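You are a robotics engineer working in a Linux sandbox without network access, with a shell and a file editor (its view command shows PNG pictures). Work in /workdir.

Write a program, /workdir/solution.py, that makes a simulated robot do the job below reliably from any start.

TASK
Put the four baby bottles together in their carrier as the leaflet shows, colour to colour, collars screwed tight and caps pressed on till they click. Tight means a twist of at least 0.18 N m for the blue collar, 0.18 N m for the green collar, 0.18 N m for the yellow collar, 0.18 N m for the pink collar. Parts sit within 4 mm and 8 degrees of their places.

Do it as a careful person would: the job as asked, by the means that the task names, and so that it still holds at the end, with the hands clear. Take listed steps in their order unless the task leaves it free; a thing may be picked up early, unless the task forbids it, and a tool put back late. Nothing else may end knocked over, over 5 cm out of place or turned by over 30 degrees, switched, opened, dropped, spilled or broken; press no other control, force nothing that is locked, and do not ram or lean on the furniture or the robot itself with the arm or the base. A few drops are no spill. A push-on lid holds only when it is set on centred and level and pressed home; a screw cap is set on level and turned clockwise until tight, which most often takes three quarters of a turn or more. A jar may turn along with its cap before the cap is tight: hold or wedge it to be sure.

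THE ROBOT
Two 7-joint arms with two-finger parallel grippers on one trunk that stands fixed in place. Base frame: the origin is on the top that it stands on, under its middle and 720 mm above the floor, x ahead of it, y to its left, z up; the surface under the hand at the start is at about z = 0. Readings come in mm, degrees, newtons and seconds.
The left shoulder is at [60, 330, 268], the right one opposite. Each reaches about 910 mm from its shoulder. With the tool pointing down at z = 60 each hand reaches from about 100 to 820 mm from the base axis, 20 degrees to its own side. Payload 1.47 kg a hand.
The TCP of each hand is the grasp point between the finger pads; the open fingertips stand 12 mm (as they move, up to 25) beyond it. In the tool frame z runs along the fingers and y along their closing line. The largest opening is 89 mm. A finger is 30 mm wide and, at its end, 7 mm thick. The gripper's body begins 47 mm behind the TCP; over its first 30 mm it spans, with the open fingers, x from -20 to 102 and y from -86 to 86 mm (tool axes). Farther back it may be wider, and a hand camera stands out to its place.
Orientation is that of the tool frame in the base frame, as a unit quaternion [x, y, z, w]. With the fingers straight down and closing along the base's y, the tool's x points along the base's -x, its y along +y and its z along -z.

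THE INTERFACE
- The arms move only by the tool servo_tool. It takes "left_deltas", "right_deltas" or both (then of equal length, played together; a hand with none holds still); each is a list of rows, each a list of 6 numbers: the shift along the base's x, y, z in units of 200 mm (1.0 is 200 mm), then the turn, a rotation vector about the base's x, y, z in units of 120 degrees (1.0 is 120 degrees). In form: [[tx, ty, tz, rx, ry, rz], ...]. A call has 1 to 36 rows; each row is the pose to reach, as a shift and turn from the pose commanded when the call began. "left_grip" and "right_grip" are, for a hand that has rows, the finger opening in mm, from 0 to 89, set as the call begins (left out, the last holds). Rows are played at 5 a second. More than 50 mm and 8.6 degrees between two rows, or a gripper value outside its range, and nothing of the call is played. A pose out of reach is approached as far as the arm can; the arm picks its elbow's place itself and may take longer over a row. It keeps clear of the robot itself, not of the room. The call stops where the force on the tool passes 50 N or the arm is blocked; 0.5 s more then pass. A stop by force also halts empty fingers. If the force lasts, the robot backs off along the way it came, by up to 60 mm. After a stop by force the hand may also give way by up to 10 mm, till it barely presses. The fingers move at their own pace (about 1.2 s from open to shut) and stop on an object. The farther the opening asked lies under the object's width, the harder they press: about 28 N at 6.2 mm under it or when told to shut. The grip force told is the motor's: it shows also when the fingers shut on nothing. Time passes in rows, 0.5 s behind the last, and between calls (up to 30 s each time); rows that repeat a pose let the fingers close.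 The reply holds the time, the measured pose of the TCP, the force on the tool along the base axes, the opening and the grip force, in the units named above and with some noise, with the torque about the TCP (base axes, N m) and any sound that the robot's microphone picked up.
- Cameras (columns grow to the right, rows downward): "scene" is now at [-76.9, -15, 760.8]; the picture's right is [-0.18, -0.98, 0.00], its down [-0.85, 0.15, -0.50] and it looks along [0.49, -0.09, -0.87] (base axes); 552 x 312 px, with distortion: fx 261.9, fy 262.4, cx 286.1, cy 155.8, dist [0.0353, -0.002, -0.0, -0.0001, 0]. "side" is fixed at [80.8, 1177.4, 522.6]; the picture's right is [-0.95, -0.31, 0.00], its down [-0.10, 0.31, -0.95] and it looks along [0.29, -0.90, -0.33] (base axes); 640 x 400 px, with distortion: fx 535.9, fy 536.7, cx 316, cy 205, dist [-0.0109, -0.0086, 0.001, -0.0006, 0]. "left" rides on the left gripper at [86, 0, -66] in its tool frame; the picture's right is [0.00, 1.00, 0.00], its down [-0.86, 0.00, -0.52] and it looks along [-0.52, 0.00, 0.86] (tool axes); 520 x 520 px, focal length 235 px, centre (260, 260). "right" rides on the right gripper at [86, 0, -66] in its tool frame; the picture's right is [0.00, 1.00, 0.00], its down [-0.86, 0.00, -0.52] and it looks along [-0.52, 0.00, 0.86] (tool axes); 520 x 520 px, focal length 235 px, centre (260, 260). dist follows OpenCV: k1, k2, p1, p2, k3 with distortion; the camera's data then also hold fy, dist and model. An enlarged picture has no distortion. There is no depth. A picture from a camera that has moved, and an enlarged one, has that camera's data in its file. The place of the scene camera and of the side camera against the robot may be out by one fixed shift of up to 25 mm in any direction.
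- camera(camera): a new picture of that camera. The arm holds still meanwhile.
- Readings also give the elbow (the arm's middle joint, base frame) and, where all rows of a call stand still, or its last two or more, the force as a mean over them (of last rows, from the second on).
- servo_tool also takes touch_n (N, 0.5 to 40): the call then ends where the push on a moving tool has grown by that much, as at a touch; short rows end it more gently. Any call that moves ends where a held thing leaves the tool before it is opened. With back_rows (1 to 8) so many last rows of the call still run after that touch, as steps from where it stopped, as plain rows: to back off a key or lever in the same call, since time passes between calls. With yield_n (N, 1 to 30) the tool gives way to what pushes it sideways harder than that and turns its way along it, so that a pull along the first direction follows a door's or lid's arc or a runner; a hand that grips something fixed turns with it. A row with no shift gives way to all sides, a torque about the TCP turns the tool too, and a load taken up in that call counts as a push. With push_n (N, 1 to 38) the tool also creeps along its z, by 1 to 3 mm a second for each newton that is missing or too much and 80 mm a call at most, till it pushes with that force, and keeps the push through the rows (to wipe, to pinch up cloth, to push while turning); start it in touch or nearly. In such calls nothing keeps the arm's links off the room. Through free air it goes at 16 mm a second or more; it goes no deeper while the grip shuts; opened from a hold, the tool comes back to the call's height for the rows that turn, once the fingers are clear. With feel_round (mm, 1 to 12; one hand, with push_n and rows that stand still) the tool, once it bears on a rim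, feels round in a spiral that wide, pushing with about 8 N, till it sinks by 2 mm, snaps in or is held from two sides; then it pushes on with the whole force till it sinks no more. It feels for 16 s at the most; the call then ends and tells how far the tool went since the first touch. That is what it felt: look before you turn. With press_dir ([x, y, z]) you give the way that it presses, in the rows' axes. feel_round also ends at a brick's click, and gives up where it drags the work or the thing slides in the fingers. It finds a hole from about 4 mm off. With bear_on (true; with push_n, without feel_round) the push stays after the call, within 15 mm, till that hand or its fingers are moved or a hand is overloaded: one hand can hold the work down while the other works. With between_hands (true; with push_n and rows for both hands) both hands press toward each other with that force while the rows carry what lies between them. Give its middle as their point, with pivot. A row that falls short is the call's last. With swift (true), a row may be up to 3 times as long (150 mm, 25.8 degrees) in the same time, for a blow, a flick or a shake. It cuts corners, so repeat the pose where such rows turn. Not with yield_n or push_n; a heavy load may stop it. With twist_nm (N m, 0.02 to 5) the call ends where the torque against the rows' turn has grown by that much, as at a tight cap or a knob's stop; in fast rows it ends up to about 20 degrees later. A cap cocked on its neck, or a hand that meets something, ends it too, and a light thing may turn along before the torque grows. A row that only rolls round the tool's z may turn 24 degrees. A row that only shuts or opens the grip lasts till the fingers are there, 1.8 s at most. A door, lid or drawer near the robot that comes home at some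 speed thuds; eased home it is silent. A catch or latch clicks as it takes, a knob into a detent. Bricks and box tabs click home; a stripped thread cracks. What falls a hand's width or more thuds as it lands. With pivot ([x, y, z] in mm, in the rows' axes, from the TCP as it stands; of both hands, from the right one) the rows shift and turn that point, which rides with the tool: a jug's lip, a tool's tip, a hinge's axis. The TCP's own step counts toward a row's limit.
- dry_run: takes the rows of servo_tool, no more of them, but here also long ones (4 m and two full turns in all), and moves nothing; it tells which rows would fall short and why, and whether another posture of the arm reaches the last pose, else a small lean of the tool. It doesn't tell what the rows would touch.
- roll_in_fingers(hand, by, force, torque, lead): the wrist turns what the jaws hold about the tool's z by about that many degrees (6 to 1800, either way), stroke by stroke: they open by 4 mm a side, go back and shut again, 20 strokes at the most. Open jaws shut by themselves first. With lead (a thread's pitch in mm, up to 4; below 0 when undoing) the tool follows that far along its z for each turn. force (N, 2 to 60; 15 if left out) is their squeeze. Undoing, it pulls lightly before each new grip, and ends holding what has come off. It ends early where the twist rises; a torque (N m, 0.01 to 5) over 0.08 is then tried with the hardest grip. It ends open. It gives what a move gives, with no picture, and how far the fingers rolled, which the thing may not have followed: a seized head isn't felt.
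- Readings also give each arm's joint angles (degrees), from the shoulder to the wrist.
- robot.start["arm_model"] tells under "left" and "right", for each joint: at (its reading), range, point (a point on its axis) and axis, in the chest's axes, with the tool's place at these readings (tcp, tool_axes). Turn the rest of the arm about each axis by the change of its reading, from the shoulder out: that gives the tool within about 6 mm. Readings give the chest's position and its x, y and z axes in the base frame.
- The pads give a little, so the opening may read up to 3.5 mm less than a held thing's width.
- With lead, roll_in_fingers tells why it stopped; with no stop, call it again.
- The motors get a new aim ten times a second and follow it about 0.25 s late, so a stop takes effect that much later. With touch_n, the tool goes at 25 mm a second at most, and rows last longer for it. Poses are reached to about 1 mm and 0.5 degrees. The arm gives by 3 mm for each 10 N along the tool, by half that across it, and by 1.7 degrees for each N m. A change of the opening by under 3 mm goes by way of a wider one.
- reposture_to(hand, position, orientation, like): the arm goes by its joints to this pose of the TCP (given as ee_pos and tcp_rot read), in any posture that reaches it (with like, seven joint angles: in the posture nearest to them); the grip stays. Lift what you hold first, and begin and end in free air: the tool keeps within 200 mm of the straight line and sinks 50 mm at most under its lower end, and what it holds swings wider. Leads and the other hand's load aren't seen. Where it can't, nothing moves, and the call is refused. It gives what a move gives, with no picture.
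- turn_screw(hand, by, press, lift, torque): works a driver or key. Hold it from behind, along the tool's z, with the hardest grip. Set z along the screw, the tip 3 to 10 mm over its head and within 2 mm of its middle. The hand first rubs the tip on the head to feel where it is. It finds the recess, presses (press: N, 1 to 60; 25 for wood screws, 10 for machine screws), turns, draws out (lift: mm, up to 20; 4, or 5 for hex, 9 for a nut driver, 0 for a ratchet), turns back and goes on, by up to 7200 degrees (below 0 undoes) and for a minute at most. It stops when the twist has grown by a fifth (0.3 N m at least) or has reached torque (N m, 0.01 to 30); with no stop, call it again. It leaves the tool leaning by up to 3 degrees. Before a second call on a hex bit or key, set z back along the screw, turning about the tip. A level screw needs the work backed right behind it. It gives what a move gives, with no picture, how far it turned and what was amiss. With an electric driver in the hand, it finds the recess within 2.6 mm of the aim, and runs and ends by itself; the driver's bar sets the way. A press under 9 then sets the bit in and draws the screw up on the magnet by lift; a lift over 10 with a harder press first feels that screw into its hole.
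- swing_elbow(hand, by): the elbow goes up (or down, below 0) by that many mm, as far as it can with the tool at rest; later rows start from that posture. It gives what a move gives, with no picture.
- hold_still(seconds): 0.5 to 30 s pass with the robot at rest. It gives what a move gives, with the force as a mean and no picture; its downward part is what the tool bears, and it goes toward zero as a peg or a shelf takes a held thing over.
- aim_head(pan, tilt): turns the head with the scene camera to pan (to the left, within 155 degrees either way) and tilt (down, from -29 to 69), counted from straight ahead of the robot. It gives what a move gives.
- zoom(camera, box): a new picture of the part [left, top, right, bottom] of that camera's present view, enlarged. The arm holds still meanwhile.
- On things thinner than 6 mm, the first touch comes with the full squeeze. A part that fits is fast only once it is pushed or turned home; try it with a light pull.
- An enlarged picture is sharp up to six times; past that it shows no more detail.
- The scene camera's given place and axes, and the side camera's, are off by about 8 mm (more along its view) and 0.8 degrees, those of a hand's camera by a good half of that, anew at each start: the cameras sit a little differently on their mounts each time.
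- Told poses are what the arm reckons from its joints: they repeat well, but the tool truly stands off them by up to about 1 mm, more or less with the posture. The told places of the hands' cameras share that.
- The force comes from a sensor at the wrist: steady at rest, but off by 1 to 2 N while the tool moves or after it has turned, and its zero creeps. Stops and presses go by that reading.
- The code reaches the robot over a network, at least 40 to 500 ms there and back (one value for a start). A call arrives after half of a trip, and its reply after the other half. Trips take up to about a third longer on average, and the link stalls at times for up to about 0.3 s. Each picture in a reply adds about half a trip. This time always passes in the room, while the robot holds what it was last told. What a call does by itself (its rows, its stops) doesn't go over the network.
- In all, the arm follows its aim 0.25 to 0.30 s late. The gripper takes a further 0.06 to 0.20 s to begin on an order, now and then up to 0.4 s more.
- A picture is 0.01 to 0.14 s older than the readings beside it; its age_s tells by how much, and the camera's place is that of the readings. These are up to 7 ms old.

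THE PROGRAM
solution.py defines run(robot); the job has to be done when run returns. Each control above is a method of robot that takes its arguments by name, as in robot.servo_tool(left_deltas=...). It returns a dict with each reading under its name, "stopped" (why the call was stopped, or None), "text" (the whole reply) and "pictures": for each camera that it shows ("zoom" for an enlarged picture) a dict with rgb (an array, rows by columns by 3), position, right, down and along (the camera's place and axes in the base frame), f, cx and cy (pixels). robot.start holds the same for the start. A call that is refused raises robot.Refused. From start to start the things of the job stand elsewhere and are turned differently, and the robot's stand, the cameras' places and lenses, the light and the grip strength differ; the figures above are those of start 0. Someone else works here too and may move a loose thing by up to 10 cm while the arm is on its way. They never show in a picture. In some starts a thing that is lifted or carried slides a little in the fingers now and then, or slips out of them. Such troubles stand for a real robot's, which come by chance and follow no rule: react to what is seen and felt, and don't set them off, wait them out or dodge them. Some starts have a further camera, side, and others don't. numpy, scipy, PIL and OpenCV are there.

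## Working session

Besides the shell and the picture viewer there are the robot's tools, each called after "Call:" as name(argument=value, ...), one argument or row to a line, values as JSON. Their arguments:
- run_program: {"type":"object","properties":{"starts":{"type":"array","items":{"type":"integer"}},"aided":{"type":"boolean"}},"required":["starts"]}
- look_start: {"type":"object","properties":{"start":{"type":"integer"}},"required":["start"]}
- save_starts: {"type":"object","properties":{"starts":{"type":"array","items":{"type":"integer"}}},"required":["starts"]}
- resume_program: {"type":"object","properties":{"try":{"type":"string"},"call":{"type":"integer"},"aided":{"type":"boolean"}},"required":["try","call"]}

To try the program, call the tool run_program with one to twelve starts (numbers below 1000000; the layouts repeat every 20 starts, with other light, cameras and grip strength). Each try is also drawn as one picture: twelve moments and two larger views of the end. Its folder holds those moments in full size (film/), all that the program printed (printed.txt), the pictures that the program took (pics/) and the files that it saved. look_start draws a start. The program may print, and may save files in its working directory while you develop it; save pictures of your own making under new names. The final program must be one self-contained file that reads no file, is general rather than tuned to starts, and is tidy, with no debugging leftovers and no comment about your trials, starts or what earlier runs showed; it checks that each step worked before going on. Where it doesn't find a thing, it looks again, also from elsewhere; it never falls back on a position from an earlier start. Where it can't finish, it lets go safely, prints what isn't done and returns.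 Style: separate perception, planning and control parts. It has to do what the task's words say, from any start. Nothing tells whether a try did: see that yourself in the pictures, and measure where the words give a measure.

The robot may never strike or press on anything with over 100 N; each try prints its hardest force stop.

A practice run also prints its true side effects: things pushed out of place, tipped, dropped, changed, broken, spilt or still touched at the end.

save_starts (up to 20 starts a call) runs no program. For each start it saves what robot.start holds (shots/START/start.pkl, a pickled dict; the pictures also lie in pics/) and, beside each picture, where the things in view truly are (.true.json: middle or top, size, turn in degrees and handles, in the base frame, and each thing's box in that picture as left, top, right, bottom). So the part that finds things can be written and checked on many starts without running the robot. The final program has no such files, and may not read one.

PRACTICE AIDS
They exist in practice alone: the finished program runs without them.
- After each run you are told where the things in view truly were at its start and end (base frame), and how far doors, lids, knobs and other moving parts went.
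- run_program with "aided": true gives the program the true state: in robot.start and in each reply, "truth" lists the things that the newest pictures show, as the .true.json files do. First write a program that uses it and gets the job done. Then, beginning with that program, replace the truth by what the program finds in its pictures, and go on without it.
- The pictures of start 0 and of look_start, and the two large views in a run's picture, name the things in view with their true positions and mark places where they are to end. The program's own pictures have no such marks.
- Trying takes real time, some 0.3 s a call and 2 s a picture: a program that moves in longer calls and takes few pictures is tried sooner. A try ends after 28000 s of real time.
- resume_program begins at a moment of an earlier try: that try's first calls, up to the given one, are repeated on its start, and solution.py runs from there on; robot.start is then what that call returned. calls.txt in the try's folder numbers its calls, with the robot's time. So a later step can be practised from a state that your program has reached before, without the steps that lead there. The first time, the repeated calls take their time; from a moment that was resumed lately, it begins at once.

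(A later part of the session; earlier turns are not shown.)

View /workdir/view/a.png

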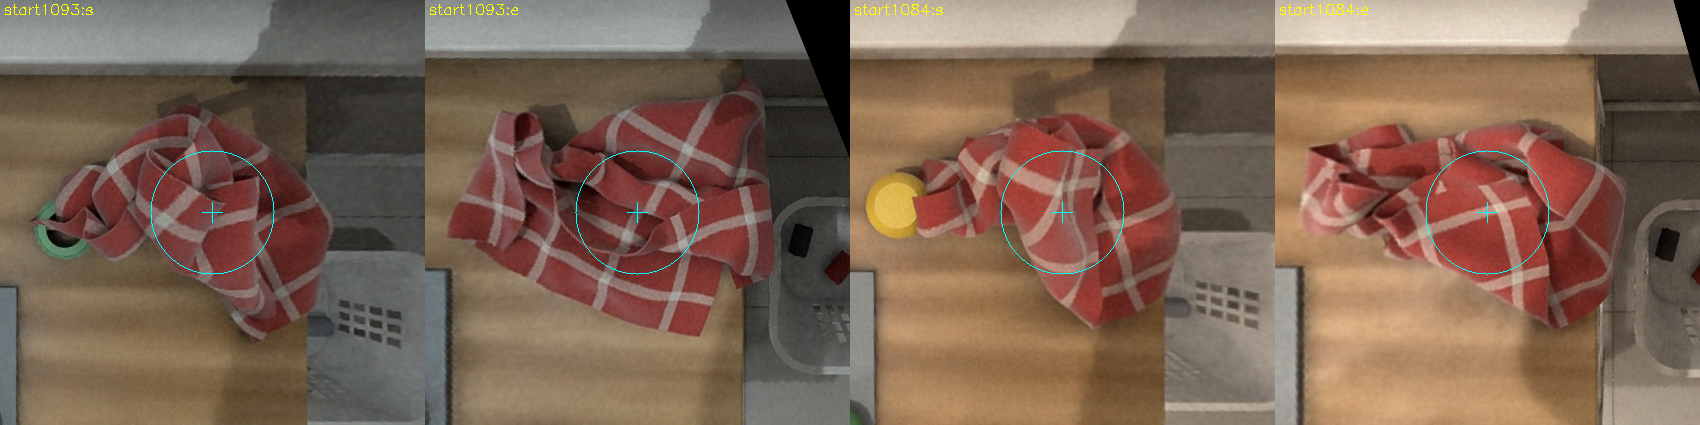

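```bash
cd /workdir && for f in exp/e17.py exp/e18.py exp/e19.py exp/e20.py exp/e21.py; do echo "== $f"; cat $f; done; ls runs | grep "^03[2-7]" | tr '\n' ' '; cat src/d_find.py | sed -n 1,95p
```

```text
== exp/e17.py
def _variant(tag):
    for k in range(50):
        try: _os.mkdir(f"/tmp/variant_{tag}_{k}"); return k
        except FileExistsError: pass
def _free_all(table, fitter):
    for _ in range(7):
        part = next((p for p in table.loose if table.ground.towel.touches(p)), None)
        if not part: break
        try:
            colour = part.colour if part.kind != "teat" else "blue"
            transfer = fitter.planner.next_transfer(part, table.seat(part.kind, colour).raised(300))
            if not transfer: fitter.scout.inspect(part); continue
            arm = fitter.mover.use(transfer.hand)
            if fitter.pick(arm, transfer):
                print(transfer.hand, part.name, part.middle, "->", transfer.goal.middle)
                if table.ground.towel.touches(transfer.part): fitter._draw_off(arm, transfer.goal)
                else: fitter.set_down(arm, transfer.goal)
        except Mishap as m:
            print("Setback", m); fitter.recover()
def assemble(table, fitter):
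    scout, draper = fitter.scout, fitter.draper
    _save(fitter)
    if table.missing():
        v = _variant("e17"); t = table.ground.towel
        tip = t.cells[t.cells[:, 1].argmax()]; out = unit(tip - t.middle)
        print("variant", v, "tip", tip, "middle", t.middle)
        if v == 0: draper.fold(tip, t.middle - 40 * out, 300)
        if v == 1: draper.fold(tip, t.middle + [-230, 40, 0], 300)
        if v == 2: draper.fold(t.cells[t.cells[:, 0].argmin()], t.middle + [-260, 10, 0], 120)
        _save(fitter)
        print("missing", table.missing())
        if table.missing(): raise _Abort
    _free_all(table, fitter)
== exp/e18.py
def _variant(tag):
    for k in range(50):
        try: _os.mkdir(f"/tmp/variant_{tag}_{k}"); return k
        except FileExistsError: pass
class _Free(Exception): pass
_nt = GripPlanner.next_transfer
def _nt2(s, part, seat):
    if not s.table.ground.towel.touches(part) and part.tilt < 20: raise _Free
    return _nt(s, part, seat)
GripPlanner.next_transfer = _nt2
def _free(table, fitter, kind, colour):
    table.seat = lambda k, c: Part(*Table.sort(k, c), table.carrier.well(c) + 104 * UP)
    for _ in range(5):
        try: fitter.seat(kind, colour)
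        except _Free: print("free", kind, colour); break
        except Mishap as m: print("Setback", m); fitter.recover()
    del table.seat
def _shoot(fitter, tag):
    t = fitter.table.ground.towel; views = []
    for arm, v in fitter.scout._circle(t.middle):
        views += [v, arm.zoom(np.r_[t.cells, t.cells + 50 * UP])]
    for v in views: v.paints = v.tones = None
    with open(f"views_{tag}.pkl", "wb") as f: _Pickler(f).dump(views)
def assemble(table, fitter):
    scout, draper = fitter.scout, fitter.draper
    _save(fitter)
    if table.missing():
        v = _variant("e18"); t = table.ground.towel
        tip = t.cells[t.cells[:, 1].argmax()]; out = unit(tip - t.middle)
        print("variant", v, "tip", tip, "middle", t.middle)
        if v == 0: draper.fold(tip, -60 * out, 90)
        if v == 1: draper.fold(tip, -110 * out, 130)
        if v == 2: draper.fold(tip, -170 * out, 280)
        if v == 3: draper.fold(tip, np.array([-110., -90, 0]), 160)
        _shoot(fitter, "a"); _save(fitter)
        raise _Abort
    part = min(table.loose, key=lambda p: table.ground.towel.gap(p.surface()).mean())
    _free(table, fitter, part.kind, part.colour)
    print("put back", draper.put_back()); raise _Abort
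== exp/e19.py
def _variant(tag):
    for k in range(50):
        try: _os.mkdir(f"/tmp/variant_{tag}_{k}"); return k
        except FileExistsError: pass
class _Free(Exception): pass
_nt = GripPlanner.next_transfer
def _nt2(s, part, seat):
    if not s.table.ground.towel.touches(part) and part.tilt < 20: raise _Free
    return _nt(s, part, seat)
GripPlanner.next_transfer = _nt2
def _free(table, fitter, kind, colour):
    table.seat = lambda k, c: Part(*Table.sort(k, c), table.carrier.well(c) + 104 * UP)
    for _ in range(5):
        try: fitter.seat(kind, colour)
        except _Free: print("free", kind, colour); break
        except Mishap as m: print("Setback", m); fitter.recover()
    del table.seat
def _shoot(fitter, tag):
    t = fitter.table.ground.towel; views = []
    for arm, v in fitter.scout._circle(t.middle):
        views += [v, arm.zoom(np.r_[t.cells, t.cells + 50 * UP])]
    for v in views: v.paints = v.tones = None
    with open(f"views_{tag}.pkl", "wb") as f: _Pickler(f).dump(views)
def _outside(fitter, tag):
    arm = fitter.mover.use("right"); m = fitter.table.towel_as_found.middle
    for dx, dy in ((-80, -190), (-130, -190), (-130, -150)):
        if fitter.mover.travel(arm, Pose.facing(m + [dx, dy, 200], -110), 88):
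            cv2.imwrite(f"out_{tag}.png", arm.look().picture["rgb"][..., ::-1]); return
def _scene(arm, tag):
    cv2.imwrite(f"scene_{tag}.png", arm.robot.zoom(camera="scene", box=[330, 0, 552, 170])["pictures"]["zoom"]["rgb"][..., ::-1])
def _hold(draper, place, opening, way, tag):
    for _ in range(3):
        arm, pose = draper._touch(place, opening, way)
        if arm.pinch(): break
        arm.set_opening(46); arm.follow([arm.pose.raised(70)])
    arm.follow([Pose(pose.position + w, pose.rotation) for w in way[:-1]]); _scene(arm, tag)
    arm.follow([Pose(pose.position + way[-1], pose.rotation)])
    arm.set_opening(46); arm.follow([arm.pose.raised(70)])
_MODE = {}
def _put_back(s):
    home = s.table.towel_as_found; v = _MODE["v"]
    for _ in range(6):
        s.scout.review_towel(); towel = s.table.ground.towel
        miss, strays = home.middle - towel.middle, home.gap(towel.cells)
        print("miss", miss, "stray", strays.max(), len(towel.cells))
        if v == 0 or np.linalg.norm(miss) < 18 and strays.max() < 50: return True
        with suppress(Mishap):
            tail = towel.cells[strays.argmax()]
            rim = home.cells[np.linalg.norm(home.cells - tail, axis=1).argmin()]
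            if strays.max() < 40: s.slide(miss)
            elif v == 2: s.fold(tail, (rim + home.middle) / 2 - tail, 100)
            else:
                goal = rim if v == 1 else (rim + home.middle) / 2
                arm, pose = s._touch(tail, s.SPREAD, [goal - tail])
                arm.wipe((goal - pose.position) * [1, 1, 0]); arm.rise(40); arm.follow([arm.pose.raised(60)])
    return False
Draper.put_back = _put_back
def assemble(table, fitter):
    scout, draper = fitter.scout, fitter.draper
    _save(fitter); _outside(fitter, "start")
    t = table.ground.towel
    if t.middle[1] < -630:
        v = _variant("l19")
        print("variant", v, "middle", t.middle, table.missing())
        if v == 0: _hold(draper, np.array([562., -615, 0]), 36, [150 * UP, np.array([0, -40, 200.]), np.array([0, -40, 50.])], "a")
        if v == 1:
            arm, pose = draper._touch(np.array([548., -555, 0]), 0, [np.array([0, -80., 0])])
            arm._play(np.outer([*np.linspace(0, 1, 10), 1], [0, -80, 0, 0, 0, 0]), push_n=3); arm.rise(40); arm.follow([arm.pose.raised(60)])
        if v == 2: _hold(draper, t.middle + [15, 0, 0], 36, [420 * UP, 50 * UP], "a")
        if v == 3: _hold(draper, np.array([548., -562, 0]), 20, [80 * UP, np.array([0, -70, 100.]), np.array([0, -70, 60.])], "a")
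        _shoot(fitter, "a"); _save(fitter)
        raise _Abort
    part = min(table.loose, key=lambda p: table.ground.towel.gap(p.surface()).mean())
    _MODE["v"] = _variant(part.colour + part.kind); print("variant", _MODE["v"], part.name, t.middle, len(t.cells))
    _free(table, fitter, part.kind, part.colour)
    _outside(fitter, "end"); raise _Abort
== exp/e20.py
def _variant(tag):
    for k in range(50):
        try: _os.mkdir(f"/tmp/variant_{tag}_{k}"); return k
        except FileExistsError: pass
import glob as _gl
_RESUME = _gl.glob("/workdir/runs/033_start1004/state_*.pkl")[0]
def _experiment(fitter):
    v = _variant("e20"); home = fitter.table.towel_as_found
    shift = np.array([[0, -25, 0], [0, -52, 0], [0, 65, 0], [-60, 0, 0], [50, 0, 0]][v], float)
    fitter.draper.slide(shift); fitter.scout.trace_towel()
    print("shift", shift, "outline", fitter.table.ground.towel.middle - home.middle)
== exp/e21.py
def _variant(tag):
    for k in range(50):
        try: _os.mkdir(f"/tmp/variant_{tag}_{k}"); return k
        except FileExistsError: pass
import glob as _gl
_RESUME = min(_gl.glob("/workdir/runs/033_start1019/state_*.pkl"), key=_os.path.getmtime)
def _lay(s, place, first, last, hang):
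    for _ in range(4):
        arm, pose = s._touch(place, s.PINCH, [hang * UP, first - place + hang * UP, last - place + 50 * UP])
        if arm.pinch(): break
        arm.set_opening(46); arm.follow([arm.pose.raised(70)])
    at = lambda p, z: Pose(p * [1, 1, 0] + z * UP, pose.rotation)
    arm.follow([pose.raised(hang), at(first, hang + 24), at(first, hang - 80), at(last, 110)])
    arm.feel(at(last, 74), 3)
    arm.set_opening(46); arm.follow([arm.pose.raised(70)])
def _experiment(fitter):
    v = _variant("e21"); home = fitter.table.towel_as_found; scout = fitter.scout; T = fitter.table
    spot = np.array([290., -560, 0])
    for k in range(4):
        t = T.ground.towel
        d = heading([200, 270, 0, 130][(v + k) % 4] if k == 0 else [180, 0, 270, 90][k]); 
        place = t.cells[(t.cells @ d).argmax()]
        try: _lay(fitter.draper, place, spot, home.middle, 480)
        except Mishap as m: print("mishap", m); continue
        views = []; m = (spot + home.middle) / 2; box = m + np.array([[-200, -120, 0], [200, 120, 0], [-200, 120, 0], [200, -120, 0]])
        for arm, w in scout._circle(m): views += [w, arm.zoom(box)]
        T.ground.towel = Towel(views[::2], T.parts())
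        r = scout._find(views[1::2], [("collar", "pink")], [], False)
        print(k, place, [(round(x.score, 2), x.part.middle, round(x.part.tilt), round(float(T.ground.towel.covers(x.part.surface()).mean()), 2)) for x in r], [t["centre"] for t in _S["truth"] if "pink collar" in t["name"]])
        cv2.imwrite(f"lay{k}.png", np.hstack([w.picture["rgb"][..., ::-1] for w in views[1::2]]))
032_start139 032_start159 032_start179 032_start199 032_start82 032_start93 033_start1004 033_start1013 033_start1019 033_start1024 033_start1033 033_start1039 033_start1044 033_start1053 033_start1059 033_start1064 033_start1073 033_start1079 034_start1004 035_start1004 036_start1004 037_start1019 

class Towel:
    """The cells of the table over which the pictures, from whatever side, all show cloth."""
    LEVELS = np.arange(3.0, 30.0, 6.0)

    def __init__(self, views, parts):
        near = TableGrid.mosaic(views, lambda v: np.dstack([v.cloth] * 2).astype(np.float32), 15.0)[..., 0] > 0.3
        points = TableGrid.points(0.0)[near][:, None] + np.outer(self.LEVELS, UP)
        seen, shown = np.zeros((2, *points.shape[:2]))
        for view in views if near.any() else ():
            plain = view.sees(points) & (np.linalg.norm(view.eye - points, axis=2) < 2.2 * view.eye[2])
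            cloth = view.shows_cloth(points)
            ask = plain & ~cloth
            plain[ask] = ~blocked(points[ask], view.eye, parts)
            seen, shown = seen + plain, shown + (plain & cloth)
        covered = np.zeros(near.shape, np.uint8)
        covered[near] = (shown > 0.8 * seen).any(1)
        covered = patches(covered, cv2.erode(covered, disc(9)))
        depths = ndimage.distance_transform_edt(covered) * TableGrid.CELL
        self.cells, self.depths = TableGrid.points(0.0)[covered], depths[covered]
        self.heights = covered * np.minimum(15 + depths, 55)
        self.gaps = ndimage.distance_transform_edt(~covered) * TableGrid.CELL + (0 if covered.any() else 1e3)
        self.middle = self.cells.mean(0) if covered.any() else None
        self.disturbed = False

    def gap(self, points):
        """How far the cloth is from each point, as seen from above."""
        return TableGrid.lookup(self.gaps, points)

    def touches(self, part):
        return self.gap(part.surface()).min() < 8

    def covers(self, points):
        return TableGrid.lookup(self.heights, points) > points[..., 2]


class Ground:
    """What covers the table: bare wood, a mat, or the towel."""
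    MAT = 8.0

    def __init__(self, views):
        def layers(view):
            red, yellow = view.tones[..., 1], view.tones[..., 2]
            return np.dstack([(np.abs(red - 0.3 * yellow) < 0.09) & (np.abs(yellow) < 0.25), yellow < -0.35]).astype(np.float32)

        self.wood, grey = TableGrid.mosaic(views, layers, 0.0).transpose(2, 0, 1)
        grey = cv2.morphologyEx(np.uint8(grey > 0.6), cv2.MORPH_CLOSE, disc(5))
        self.mats = self.MAT * patches(grey, cv2.erode(grey, disc(25)))
        self.towel = Towel(views, ())

    def floor(self, points):
        """How high a part stands at those points."""
        return TableGrid.lookup(self.mats, points)

    def height(self, points):
        return np.maximum(self.floor(points), TableGrid.lookup(self.towel.heights, points))

    def bare_places(self, room):
        """Points well away from the table's edges with that many mm of bare wood, or else of bare mat, all round."""
        wood, mat = (ndimage.distance_transform_edt(cover & (self.towel.heights == 0)) * TableGrid.CELL > room
                     for cover in (self.wood > 0.6, self.mats > 0))
        top = cv2.fillConvexPoly(np.zeros(wood.shape, np.uint8), cv2.convexHull(np.argwhere(wood.T).astype(np.int32)), 1)
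        free = (wood | mat) & (ndimage.distance_transform_edt(np.pad(top, 1))[1:-1, 1:-1] * TableGrid.CELL > 70)
        return (TableGrid.points(0.0) + self.mats[..., None] * UP)[::6, ::6][free[::6, ::6]]


def find_leaflet(views, ground):
    """The leaflet: a wide, deep patch that is not wood, with wood before it and to both sides."""
    x, y = np.meshgrid(*[np.arange(-260, 261, TableGrid.CELL)] * 2, indexing="ij")
    half = Leaflet.HALF_WIDTH
    zones = ((x < 0) & (x > -20) & (abs(y) < half), (x > 0) & (x < 130) & (abs(y) < half),
             (x > 0) & (x < 20) & (abs(y) < half), (x > 0) & (x < 30) & (abs(y) > half) & (abs(y) < half + 24))
    template = sum(weight * zone / zone.sum() for weight, zone in zip((1, -1, -1, 1), zones))
    match = cv2.filter2D(ground.wood, -1, template)
    foot = TableGrid.points(0.0)[np.unravel_index(match.argmax(), match.shape)]
    return fit_body(views, Leaflet(foot, np.eye(3)), (), ON_TABLE, (2.0, 1.2))


def best_views(views, point, count):
    """Pictures that show a place large and from different sides."""
    seeing = [v for v in views if v.sees(point + np.array([[0, 0, -12], [0, 0, 12]])).any()]
    chosen = []

    def worth(view):
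        novelty = min([angle_between(view.eye - point, v.eye - point) for v in chosen] + [30])
        return (novelty + 5) * view.focal / np.linalg.norm(point - view.eye)

    while seeing and len(chosen) < count:
        chosen.append(max(seeing, key=worth))
        seeing.remove(chosen[-1])
    return chosen


@dataclass
```

```bash
cd /workdir && grep -n "" runs/038_start1099/log.txt | awk -F: '$1>0' | grep "next_transfer\|MISHAP\|_trace_towel\|put_back\|on_towel ->\|search ->\|fit (" | sed -n '/pink/,$p' | awk '/collar.*pink|pink collar/{f=1} f' | cut -d: -f2- | cut -c1-190 | sed -n 1,90p
```

```text
#310 [557] search -> [('collar', 'pink')] teat [481.  259.3  29.8] t1.3 ERR [ 9.  -5.7  9.8] tilt 112
#381 [672] _trace_towel -> 4 views, middle [ 527.1 -649.1    0. ] cells 1682 touching []
#381 [672] search -> [('collar', 'pink')] teat [481.  259.3  29.8] t1.3 ERR [ 9.  -5.7  9.8] tilt 112
#381 [672] fit ('teat', 'blue')
#381 [672] next_transfer -> left teat [481.  259.3  29.8] t1.3 ERR [ 9.  -5.7  9.8] tilt 112 lean 0 cost 0.0 open 40 goal [373.5  49.3 133. ] t0
#387 [686] next_transfer -> left teat [471.8 264.5  18.7] t112.5 ERR [-0.2 -0.5 -1.3] tilt 112 lean 76 cost 0.8 open 49 goal [528.  324.   24.8] t22
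#402 [726] next_transfer -> left teat [528.4 324.5  21.9] t0.0 ERR [ -0.6  -0.5 -33.1] tilt 20 lean 0 cost 0.0 open 40 goal [373.5  49.3 133. ] t0
#421 [762] fit ('collar', 'blue')
#421 [762] next_transfer -> right blue collar [ 484.4 -277.2   15.7] t10.1 ERR [-1.6 -1.2  0.7] tilt 13 lean 0 cost 0.4 open 63 goal [372.8  50.4 121.6] t0
#427 [773] next_transfer -> right blue collar [ 477.4 -214.2   10. ] t0.0 ERR [0.4 0.8 0. ] tilt 0 lean 0 cost 0.2 open 63 goal [372.8  50.4 121.6] t0
#440 [809] MISHAP the blue collar is not in the fingers, which stand at 0 mm
#516 [920] _trace_towel -> 4 views, middle [ 527.  -649.5    0. ] cells 1685 touching []
#516 [920] search -> [('collar', 'pink')] blue collar [ 471.6 -191.1   10.2] t1.7 ERR [-0.4  0.9  0.2] tilt 0
#516 [920] fit ('collar', 'blue')
#516 [920] next_transfer -> right blue collar [ 471.6 -191.1   10.2] t1.7 ERR [-0.4  0.9  0.2] tilt 0 lean 0 cost 0.1 open 63 goal [372.8  50.4 121.6] t0
#563 [1014] fit ('collar', 'green')
#563 [1014] next_transfer -> right green collar [ 416.8 -467.6   18.2] t0.9 ERR [0.8 0.4 0.2] tilt 0 lean 0 cost 0.0 open 63 goal [372.2 -29.5 121.6] t0
#617 [1125] fit ('collar', 'yellow')
#617 [1125] next_transfer -> right yellow collar [ 399.9 -602.6   10.4] t1.1 ERR [0.9 0.4 0.4] tilt 0 lean 0 cost 0.0 open 63 goal [ 373.1 -110.1  121.5] t0
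#661 [1217] fit ('collar', 'pink')
#720 [1304] _trace_towel -> 4 views, middle [ 527.3 -649.5    0. ] cells 1686 touching []
#720 [1304] search -> [('collar', 'pink')] pink cap [ 510.  -464.4   27.8] t8.9 ERR [ 1.  -0.4  0.8] tilt 11
#720 [1304] on_towel -> right [ 556.  -524.    24.2] [158.6   0.    0. ]
#727 [1323] on_towel -> right [ 556.  -524.    24.2] [128.6   0.    0. ]
#734 [1338] on_towel -> right [ 556.  -524.    24.2] [-171.4    0.     0. ]
#759 [1380] _trace_towel -> 4 views, middle [ 514.3 -676.8    0. ] cells 1298 touching []
#759 [1380] next_transfer -> right pink collar [ 539.9 -610.6    9.9] t1.0 ERR [ -0.1  -6.6 -15.1] tilt 107 lean 20 cost 16.0 open 63 goal [ 384.  -396.    17.5] t0
#764 [1393] next_transfer -> right pink collar [ 540.7 -603.6   25.7] t107.1 ERR [0.7 0.4 0.7] tilt 107 lean 86 cost 0.6 open 63 goal [ 312.  -420.    29.9] t35
#768 [1412] next_transfer -> right pink collar [ 539.5 -601.2   24.7] t93.1 ERR [-0.5  2.8 -0.3] tilt 107 lean -56 cost 3.3 open 63 goal [ 384.  -396.    29.9] t35
#772 [1426] next_transfer -> right pink collar [ 533.7 -601.2   53.9] t120.0 ERR [-6.3  2.8 28.9] tilt 107 lean -62 cost 2.3 open 63 goal [ 384.  -396.    29.9] t35
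#776 [1438] next_transfer -> right pink collar [ 539.3 -589.4   61.6] t71.7 ERR [-0.7 14.6 36.6] tilt 107 lean -20 cost 1.4 open 63 goal [ 384.  -396.    17.5] t0
#780 [1447] next_transfer -> right pink collar [ 545.  -594.4   56.8] t128.0 ERR [ 5.   9.6 31.8] tilt 107 lean 86 cost 0.9 open 63 goal [ 384.  -396.    29.9] t35
#796 [1496] search -> [] pink collar [ 538.  -613.2    9.7] t0.5 ERR [ -2.   -9.2 -15.3] tilt 107
#796 [1496] next_transfer -> right pink collar [ 538.  -613.2    9.7] t0.5 ERR [ -2.   -9.2 -15.3] tilt 107 lean 20 cost 17.0 open 63 goal [ 384.  -396.    17.5] t0
#800 [1502] next_transfer -> right pink collar [ 540.8 -603.7   26. ] t107.0 ERR [0.8 0.3 1. ] tilt 107 lean 86 cost 0.5 open 63 goal [ 312.  -420.    29.9] t35
#804 [1520] next_transfer -> right pink collar [ 540.6 -601.3   23.5] t34.2 ERR [ 0.6  2.7 -1.5] tilt 107 lean 10 cost 0.9 open 63 goal [ 384.  -396.    17.5] t0
#808 [1532] next_transfer -> right pink collar [ 535.8 -609.4   24.7] t93.3 ERR [-4.2 -5.4 -0.3] tilt 107 lean -38 cost 9.4 open 63 goal [ 384.  -396.    22.6] t0
#812 [1546] next_transfer -> right pink collar [ 540.3 -602.4   26.6] t106.3 ERR [0.3 1.6 1.6] tilt 107 lean 62 cost 8.1 open 63 goal [ 384.  -396.    27.2] t0
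#828 [1582] search -> [] pink collar [ 539.8 -613.3   10.3] t1.0 ERR [ -0.2  -9.3 -14.7] tilt 108
#828 [1582] next_transfer -> right pink collar [ 539.8 -613.3   10.3] t1.0 ERR [ -0.2  -9.3 -14.7] tilt 108 lean 20 cost 17.8 open 63 goal [ 384.  -396.    17.5] t0
#832 [1587] MISHAP the collar for the pink bottle is not to be got hold of
#834 [1596] search -> [] pink collar [ 540.4 -604.3   25.8] t107.7 ERR [ 0.4 -0.3  0.8] tilt 108
#834 [1596] fit ('collar', 'pink')
#834 [1596] next_transfer -> right pink collar [ 540.4 -604.3   25.8] t107.7 ERR [ 0.4 -0.3  0.8] tilt 108 lean 86 cost 0.6 open 63 goal [ 312.  -420.    29.9] t35
#839 [1611] next_transfer -> right pink collar [ 546.6 -602.9   24.7] t94.1 ERR [ 6.6  1.1 -0.3] tilt 108 lean 55 cost 1.7 open 63 goal [ 384.  -396.    26.2] t0
#843 [1633] next_transfer -> right pink collar [ 544.5 -593.4   28.3] t110.9 ERR [ 4.5 10.6  3.3] tilt 108 lean 62 cost 13.8 open 63 goal [ 384.  -396.    27.2] t0
#847 [1647] next_transfer -> right pink collar [ 545.7 -524.4   16.2] t159.0 ERR [ 5.7 79.6 -8.8] tilt 108 lean -135 cost 2.9 open 63 goal [ 264.  -636.    24.6] t90
#852 [1674] next_transfer -> right pink collar [ 536.7 -609.5   10.2] t178.6 ERR [ -3.3  -5.5 -14.8] tilt 108 lean 145 cost 15.0 open 63 goal [ 312.  -420.    32.6] t90
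#872 [1721] search -> [] pink collar [ 540.7 -604.1   26.1] t104.0 ERR [ 0.7 -0.1  1.1] tilt 108
#872 [1721] next_transfer -> right pink collar [ 540.7 -604.1   26.1] t104.0 ERR [ 0.7 -0.1  1.1] tilt 108 lean 62 cost 6.2 open 63 goal [ 384.  -396.    29.5] t0
#907 [1786] search -> [] pink collar [ 540.2 -605.1   24.8] t102.8 ERR [ 0.2 -1.1 -0.2] tilt 109
#907 [1786] next_transfer -> right pink collar [ 540.2 -605.1   24.8] t102.8 ERR [ 0.2 -1.1 -0.2] tilt 109 lean 62 cost 6.9 open 63 goal [ 384.  -396.    29.5] t0
#941 [1852] search -> [] pink collar [ 538.4 -603.5   26.1] t103.7 ERR [-1.6  0.5  1.1] tilt 109
#941 [1852] next_transfer -> right pink collar [ 538.4 -603.5   26.1] t103.7 ERR [-1.6  0.5  1.1] tilt 109 lean 62 cost 6.3 open 63 goal [ 384.  -396.    29.5] t0
#975 [1908] search -> [] pink collar [ 540.2 -604.7   25.6] t102.6 ERR [ 0.2 -0.7  0.6] tilt 109
#975 [1908] next_transfer -> right pink collar [ 540.2 -604.7   25.6] t102.6 ERR [ 0.2 -0.7  0.6] tilt 109 lean 62 cost 3.4 open 63 goal [ 384.  -396.    27.2] t0
#978 [1929] next_transfer -> right pink collar [ 540.2 -604.7   25.6] t102.6 ERR [ 0.2 -0.7  0.6] tilt 109 lean 62 cost 10.2 open 63 goal [ 384.  -396.    27.2] t0
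#982 [1949] next_transfer -> right pink collar [ 549.9 -430.7   10.5] t2.4 ERR [  9.9 173.3 -14.5] tilt 109 lean 0 cost 0.1 open 63 goal [ 372.6 -190.6  121.4] t0
#986 [1960] next_transfer -> right pink collar [ 537.4 -599.1   24.9] t88.2 ERR [-2.6  4.9 -0.1] tilt 108 lean 55 cost 2.3 open 63 goal [ 384.  -396.    19.7] t0
#990 [1987] MISHAP the collar for the pink bottle is not to be got hold of
#992 [1994] search -> [] pink collar [ 548.1 -586.1   36.8] t99.0 ERR [ 8.1 17.9 11.8] tilt 108
#992 [1994] fit ('collar', 'pink')
#992 [1994] next_transfer -> right pink collar [ 548.1 -586.1   36.8] t99.0 ERR [ 8.1 17.9 11.8] tilt 108 lean -38 cost 6.3 open 63 goal [ 432.  -372.    17.5] t0
#999 [2013] next_transfer -> right pink collar [ 540.  -604.1   24.2] t108.0 ERR [-0.  -0.1 -0.8] tilt 108 lean -62 cost 8.4 open 63 goal [ 312.  -420.    29.9] t35
#1006 [2038] MISHAP the pink collar is not in the fingers, which stand at 3 mm
#1011 [2044] search -> [] pink collar [ 541.3 -558.8    9.9] t1.0 ERR [  2.3  -1.8 -12.1] tilt 121
#1011 [2044] fit ('collar', 'pink')
#1027 [2060] _trace_towel -> 4 views, middle [ 518.9 -657.     0. ] cells 1633 touching ['pink collar']
#1027 [2060] next_transfer -> right pink collar [ 541.3 -558.8    9.9] t1.0 ERR [  2.3  -1.8 -12.1] tilt 121 lean 10 cost 12.2 open 63 goal [ 432.  -372.    17.5] t0
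#1035 [2077] next_transfer -> right pink collar [ 539.1 -556.1   24.3] t119.5 ERR [0.1 0.9 2.3] tilt 121 lean 86 cost 5.0 open 63 goal [ 432.  -372.    29.9] t35
#1052 [2119] search -> [] pink collar [ 538.8 -557.2   23.2] t116.2 ERR [-0.2 -0.2  1.2] tilt 121
#1052 [2119] next_transfer -> right pink collar [ 538.8 -557.2   23.2] t116.2 ERR [-0.2 -0.2  1.2] tilt 121 lean 86 cost 4.2 open 63 goal [ 432.  -372.    29.9] t35
#1089 [2189] search -> [] pink collar [ 539.8 -558.5   23.6] t113.5 ERR [ 0.8 -1.5  1.6] tilt 121
#1089 [2189] next_transfer -> right pink collar [ 539.8 -558.5   23.6] t113.5 ERR [ 0.8 -1.5  1.6] tilt 121 lean 86 cost 3.2 open 63 goal [ 432.  -372.    29.9] t35
#1096 [2212] search -> [] pink collar [ 549.6 -554.7    9.7] t0.5 ERR [ 10.6   2.3 -12.3] tilt 121
#1096 [2212] next_transfer -> right pink collar [ 549.6 -554.7    9.7] t0.5 ERR [ 10.6   2.3 -12.3] tilt 121 lean 10 cost 14.6 open 63 goal [ 432.  -372.    17.5] t0
#1100 [2223] next_transfer -> right pink collar [ 539.3 -556.1   24.6] t119.3 ERR [0.3 0.9 2.6] tilt 121 lean 86 cost 5.8 open 63 goal [ 432.  -372.    29.9] t35
#1117 [2265] search -> [] pink collar [ 540.2 -556.5   24.5] t111.4 ERR [1.2 0.5 2.5] tilt 121
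#1117 [2265] next_transfer -> right pink collar [ 540.2 -556.5   24.5] t111.4 ERR [1.2 0.5 2.5] tilt 121 lean 86 cost 3.3 open 63 goal [ 432.  -372.    29.9] t35
#1154 [2340] search -> [] pink collar [ 540.  -558.    23.3] t115.2 ERR [ 1.  -1.   1.3] tilt 121
#1154 [2340] next_transfer -> right pink collar [ 540.  -558.    23.3] t115.2 ERR [ 1.  -1.   1.3] tilt 121 lean 86 cost 4.5 open 63 goal [ 432.  -372.    29.9] t35
#1194 [2414] search -> [] pink collar [ 539.4 -558.5   23.5] t113.7 ERR [ 0.4 -1.5  1.5] tilt 121
#1194 [2414] next_transfer -> right pink collar [ 539.4 -558.5   23.5] t113.7 ERR [ 0.4 -1.5  1.5] tilt 121 lean 86 cost 3.7 open 63 goal [ 432.  -372.    29.9] t35
#1213 [2456] search -> [] pink collar [ 539.4 -556.8   23.2] t117.6 ERR [0.4 0.2 1.2] tilt 121
#1213 [2456] next_transfer -> right pink collar [ 539.4 -556.8   23.2] t117.6 ERR [0.4 0.2 1.2] tilt 121 lean 86 cost 5.2 open 63 goal [ 432.  -372.    29.9] t35
#1247 [2522] search -> [] pink collar [ 540.3 -557.7   11.7] t177.7 ERR [  1.3  -0.7 -10.3] tilt 121
#1247 [2522] next_transfer -> right pink collar [ 540.3 -557.7   11.7] t177.7 ERR [  1.3  -0.7 -10.3] tilt 121 lean 145 cost 8.3 open 63 goal [ 336.  -420.    32.6] t90
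#1263 [2551] search -> [] pink collar [ 541.  -560.8   10. ] t0.2 ERR [  2.   -3.8 -12. ] tilt 121
#1263 [2551] next_transfer -> right pink collar [ 541.  -560.8   10. ] t0.2 ERR [  2.   -3.8 -12. ] tilt 121 lean 20 cost 11.2 open 63 goal [ 432.  -372.    17.5] t0
#1267 [2557] MISHAP the collar for the pink bottle is not to be got hold of
```

```bash
cd /workdir && ./pv 038_start1099 762 766 770 798 802 810 1001 1033; ./lg 038_start1099 759 772 170 | cut -c1-170; ./lg 038_start1099 999 1012 170 | grep -v "close snug" | cut -c1-170
```

```text
#759 [1380] _trace_towel -> 4 views, middle [ 514.3 -676.8 0. ] cells 1298 touching []
#759 [1380] _find -> 4 views, gone [] 0.56 pink collar [ 539.9 -610.6 9.9] t1.0 ERR [ -0.1 -6.6 -15.1] tilt 107
#759 [1380] next_transfer -> right pink collar [ 539.9 -610.6 9.9] t1.0 ERR [ -0.1 -6.6 -15.1] tilt 107 lean 20 cost 16.0 open 63 goal [ 384. -396. 17.5] t0
#761 [1391] r 30 {right_grip: 63.0} [ 536.3 -633.9 205.8] [-110. -0. 17.] F [-0.2, 0.1, 0.1] Mz -0.01 w 62.7 0
#762 [1393] r 7 {} [ 541.5 -631.5 90.4] [-87. -0. 19.] F [0.2, 0.2, -0.2] Mz 0.01 w 62.7 0
#764 [1393] close snug 0.25 score 0.51/66 pink collar [ 539.3 -611.9 12.2] t13.8 ERR [ -0.7 -7.9 -12.8] tilt 107 moved [-0.7 -1.4 2.2]
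#764 [1393] close snug 0.28 score 0.57/68 pink collar [ 538.8 -611.5 15. ] t167.6 ERR [ -1.2 -7.5 -10. ] tilt 107 moved [-0.5 0.4 2.8]
#764 [1393] close snug 0.39 score 0.79/107 pink collar [ 540.7 -603.6 25.7] t107.1 ERR [0.7 0.4 0.7] tilt 107 moved [-0. 0.2 0.9]
#764 [1393] close snug 0.39 score 0.79/107 pink collar [ 540.7 -603.6 25.7] t107.1 ERR [0.7 0.4 0.7] tilt 107 moved [-0. 0.2 1.2]
#764 [1393] close snug 0.39 score 0.79/107 pink collar [ 540.7 -603.6 25.7] t107.1 ERR [0.7 0.4 0.7] tilt 107 moved [0. 0.2 1.2]
#764 [1393] next_transfer -> right pink collar [ 540.7 -603.6 25.7] t107.1 ERR [0.7 0.4 0.7] tilt 107 lean 86 cost 0.6 open 63 goal [ 312. -420. 29.9] t35
#766 [1412] r 29 {right_grip: 63.0} [ 545.3 -622.5 106. ] [104. 0. -21.] F [0.0, -0.1, -0.2] Mz 0.0 w 62.7 0
#768 [1412] close snug 0.51 score 0.66/8 pink collar [ 540.7 -605.6 26. ] t105.8 ERR [ 0.7 -1.6 1. ] tilt 107 moved [ 0. -2. 0.3]
#768 [1412] close snug 0.37 score 0.75/24 pink collar [ 538.6 -608.3 30.6] t80.4 ERR [-1.4 -4.3 5.6] tilt 107 moved [-2.2 -2.7 4.6]
#768 [1412] close snug 0.36 score 0.65/37 pink collar [ 536.8 -607.9 28.6] t83.9 ERR [-3.2 -3.9 3.6] tilt 107 moved [-0.2 -1.5 1.4]
#768 [1412] close snug 0.39 score 0.79/21 pink collar [ 543.4 -612.3 29. ] t117.9 ERR [ 3.4 -8.3 4. ] tilt 107 moved [ 1.5 -6.2 4.3]
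#768 [1412] close snug 0.37 score 0.65/38 pink collar [ 535.9 -601.2 24.4] t82.0 ERR [-4.1 2.8 -0.6] tilt 107 moved [-1.5 3.7 -1.9]
#768 [1412] _find -> 2 views, gone [] 0.76 pink collar [ 539.5 -601.2 24.7] t93.1 ERR [-0.5 2.8 -0.3] tilt 107
#768 [1412] close snug 0.35 score 0.81/20 pink collar [ 539.6 -602.1 24.5] t94.0 ERR [-0.4 1.9 -0.5] tilt 107 moved [ 0.1 -0.9 -0.2]
#768 [1412] close snug 0.36 score 0.72/11 pink collar [ 537.4 -601. 20.8] t90.1 ERR [-2.6 3. -4.2] tilt 107 moved [-2.2 1. -3.7]
#768 [1412] close snug 0.37 score 0.81/22 pink collar [ 543. -609.4 26.9] t117.0 ERR [ 3. -5.4 1.9] tilt 107 moved [ 1. -5.8 4.2]
#768 [1412] close snug 0.36 score 0.72/11 pink collar [ 540.7 -603.1 20.8] t83.4 ERR [ 0.7 0.9 -4.2] tilt 107 moved [ 0.3 0. -0.1]
#768 [1412] close snug 0.37 score 0.69/25 pink collar [ 537.1 -603.5 25.1] t89.0 ERR [-2.9 0.5 0.1] tilt 107 moved [ 0.2 -1.5 0.8]
#768 [1412] next_transfer -> right pink collar [ 539.5 -601.2 24.7] t93.1 ERR [-0.5 2.8 -0.3] tilt 107 lean -56 cost 3.3 open 63 goal [ 384. -396. 29.9] t35
#770 [1426] r 15 {right_grip: 63.0} [ 525.5 -552.8 89.2] [ 82. -16. 36.] F [-0.1, -0.3, 0.1] Mz 0.03 w 62.7 0
#772 [1426] close snug 0.35 score 0.69/45 pink collar [ 533.7 -601.2 53.9] t120.0 ERR [-6.3 2.8 28.9] tilt 107 moved [-5.8 0. 29.2]
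#772 [1426] close snug 0.29 score 0.73/39 pink collar [ 536.7 -603.6 52.6] t59.2 ERR [-3.3 0.4 27.6] tilt 107 moved [ 3. -2.4 -1.2]
#772 [1426] close snug 0.36 score 0.72/43 pink collar [ 533.6 -601.2 54.4] t120.6 ERR [-6.4 2.8 29.4] tilt 107 moved [ 0. 0.1 -0.1]
#772 [1426] close snug 0.37 score 0.79/66 pink collar [ 533.1 -600.5 55.7] t71.0 ERR [-6.9 3.5 30.7] tilt 107 moved [-0. 0. -0.3]
#772 [1426] close snug 0.37 score 0.79/66 pink collar [ 533. -600.5 56.1] t71.2 ERR [-7. 3.5 31.1] tilt 107 moved [-0.1 0. 0.1]
#772 [1426] next_transfer -> right pink collar [ 533.7 -601.2 53.9] t120.0 ERR [-6.3 2.8 28.9] tilt 107 lean -62 cost 2.3 open 63 goal [ 384. -396. 29.9] t35
#999 [2013] next_transfer -> right pink collar [ 540. -604.1 24.2] t108.0 ERR [-0. -0.1 -0.8] tilt 108 lean -62 cost 8.4 open 63 goal [ 312. -420. 29.9] t35
#1001 [2026] r 13 {right_grip: 63.0} [ 533.3 -654.8 82.5] [-74. 16. 46.] F [0.3, 0.6, -0.4] Mz 0.02 w 62.7 0
#1004 [2031] r 2 {} [ 534.9 -647.9 75.5] [-74. 16. 46.] F [0.2, 0.5, -0.4] Mz 0.0 w 62.7 0
#1005 [2034] r 8 {touch_n: 5} [ 536.4 -606.1 40.4] [-73. 16. 46.] F [0.0, 0.2, 0.3] Mz 0.01 w 62.7 0
#1006 [2038] r 1 {right_grip: 0.0} [ 536. -606.6 40.3] [-74. 16. 46.] F [0.2, 0.1, -0.1] Mz 0.0 w 3.1 28
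#1006 [2038] MISHAP the pink collar is not in the fingers, which stand at 3 mm
#1007 [2040] r 1 {right_grip: 61.2} [ 536. -606.6 40.4] [-74. 16. 46.] F [0.0, 0.1, -0.1] Mz 0.01 w 61.3 0
#1008 [2041] r 3 {} [ 533.4 -655.5 83.4] [-74. 16. 46.] F [0.1, 0.2, -0.2] Mz 0.02 w 61.6 0
#1008 [2041] search [(collar, pink)] [ 536. -606.6 40.3]
#1010 [2044] r 11 {right_grip: 88.0} [ 533.4 -566. 220. ] [-85. 0. 0.] F [0.1, 0.2, -0.3] Mz 0.02 w 88.5 0
#1011 [2044] _find -> 1 views, gone [] 0.69 pink collar [ 541.3 -558.8 9.9] t1.0 ERR [ 2.3 -1.8 -12.1] tilt 121
#1011 [2044] search -> [] pink collar [ 541.3 -558.8 9.9] t1.0 ERR [ 2.3 -1.8 -12.1] tilt 121
#1011 [2044] fit (collar, pink)
```

View /workdir/view/a.png

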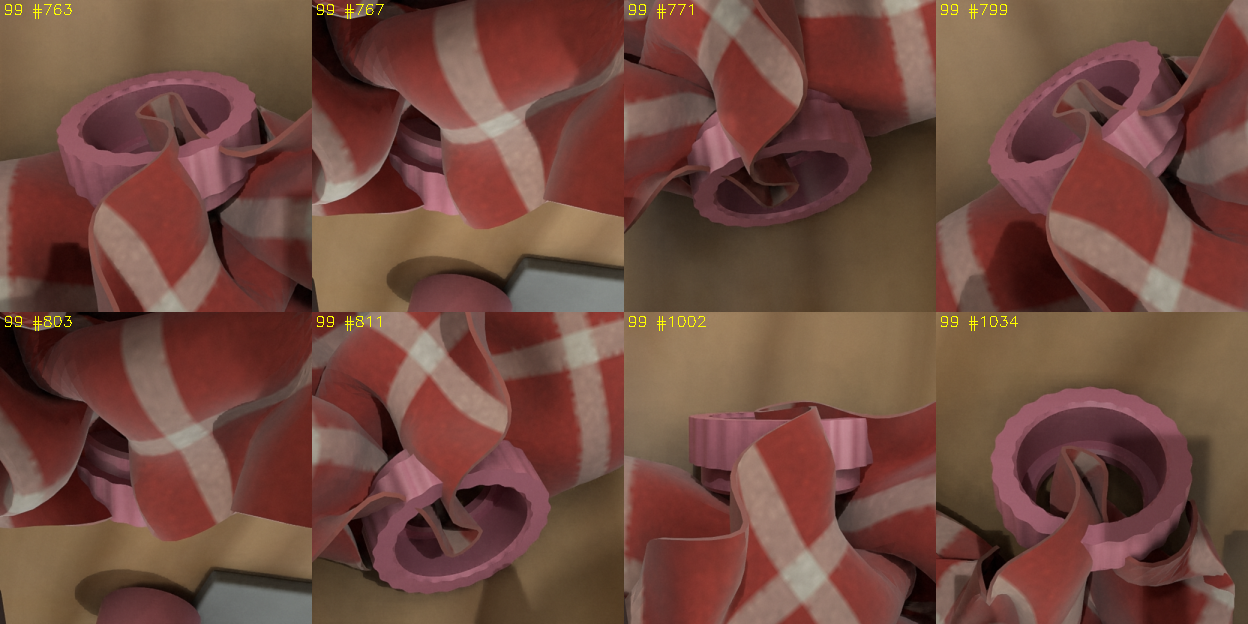

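```bash
cd /workdir && cp -r src exp/src_038 && cat exp/ed.py && sed -n 215,328p src/a_models.py
```

```text
def sub(p, old, new, n=1):
    t=open(p).read(); assert t.count(old)>=1, (p, old[:60]); open(p,'w').write(t.replace(old,new,n))
def between(p,a,b):
    t=open(p).read(); i=t.index(a); return t[i:t.index(b,i)]
A,B,C,D,P,F,G=('/workdir/src/'+n+'.py' for n in 'a_models b_fit c_find d_find e_plan f_control g_job'.split())
        rings, faces = self._rings(spacing)
        out, sight = -rings.inward, unit(eye - rings.points)
        normals = self.normals[faces]
        lit = normals[..., 0] * (out * sight).sum(1) + normals[..., 1] * sight[:, 2] > 0.03
        (ar, az), (br, bz) = normals.transpose(0, 2, 1)
        coloured = self.coloured[faces]
        free = faces[0] == faces[1]
        sharp = free | (ar * br + az * bz < 0.88) | (coloured[0] != coloured[1])
        outline = (lit[0] != lit[1]) & (ar * bz - az * br > 0)
        shown = lit & ~(free & [faces[0] == 0, faces[0] != 0])
        tinted = shown & coloured
        from_below = np.where(tinted.any(0), tinted[0], shown[0])
        step = unit(np.where(from_below[:, None], -self.steps[faces[0]], self.steps[faces[1]]))
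        paints = np.select([tinted[0] != tinted[1], outline], [paint, self.bare], UNPAINTED)
        return Edges(rings.points, rings.tangents, step[:, :1] * out + step[:, 1:] * UP,
                     paints)[(lit.all(0) & sharp) | outline]

    @cache
    def _meridian(self, spacing):
        """Points along the profile and the face that each lies on."""
        counts = np.round(np.linalg.norm(self.steps, axis=1) / spacing).astype(int)
        faces = np.repeat(np.arange(len(counts)), counts)
        along = np.concatenate([(np.arange(n) + 0.5) / max(n, 1) for n in counts])
        return self.profile[faces] + along[:, None] * self.steps[faces], faces

    def _flanks(self, eye, paint, spacing):
        places, faces = self._meridian(spacing)
        graze = ((places - [0, eye[2]]) * self.normals[faces]).sum(1)
        span = self.normals[faces, 0] * np.hypot(eye[0], eye[1])
        keep = np.tile(np.nonzero(np.abs(graze) < span)[0], 2)
        places, faces = places[keep], faces[keep]
        turn = np.arctan2(eye[1], eye[0]) + np.repeat([-1, 1], len(keep) // 2) * np.arccos(graze[keep] / span[keep])
        out = np.stack([np.cos(turn), np.sin(turn), 0 * turn], 1)
        points, tangents, inward = (flat[:, :1] * out + flat[:, 1:] * UP
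                                    for flat in (places, unit(self.steps[faces]), -self.normals[faces]))
        return Edges(points, tangents, inward, np.where(self.coloured[faces], paint, self.bare))


#SHAPES


@dataclass(eq=False)
class Part:
    """A bottle, teat, collar or cap: where the middle of its foot is and where its axis points."""
    kind: str
    colour: str
    origin: np.ndarray
    axis: np.ndarray = field(default_factory=UP.copy)

    @property
    def name(self):
        return "teat" if self.kind == "teat" else f"{self.colour} {self.kind}"

    @property
    def shape(self):
        return SHAPES[self.kind]

    @cached_property
    def frame(self):
        return swing(UP, self.axis)

    @property
    def middle(self):
        return self.at(self.shape.height / 2)

    @property
    def size(self):
        return np.hypot(self.shape.radius, self.shape.height / 2)

    @property
    def tilt(self):
        return angle_between(self.axis, UP)

    @property
    def lowest(self):
        r, z = self.shape.profile.T
        return self.origin[2] + (z * self.axis[2] - r * np.hypot(*self.axis[:2])).min()

    def at(self, height):
        return self.origin + height * self.axis

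    def moved(self, rotation, shift):
        return replace(self, origin=rotation @ self.origin + shift, axis=rotation @ self.axis)

    def upright(self):
        return replace(self, origin=self.middle - self.shape.height / 2 * UP, axis=UP)

    def pointing(self, axis):
        """The part with another axis, and its paint in the same place."""
        height = np.mean(self.shape.painted)
        return replace(self, origin=self.at(height) - height * axis, axis=axis)

    def raised(self, height):
        return replace(self, origin=self.origin + height * UP)

    def above_table(self):
        return self.raised(max(-self.lowest, 0.0))

    def sits_at(self, seat):
        """Whether the part is where that one is, as nearly as a picture can tell."""
        offset = self.middle - seat.middle
        return np.hypot(*offset[:2]) < 3.5 and abs(offset[2]) < 3.5 and self.tilt < 6

    def surface(self):
        return self.shape.surface() @ self.frame.T + self.origin

    def contains(self, points):
        return self.shape.contains((points - self.origin) @ self.frame)

    def distance(self, points):
        return self.shape.distance((points - self.origin) @ self.frame)

    def edges(self, eye, spacing):
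        frame = self.frame
```

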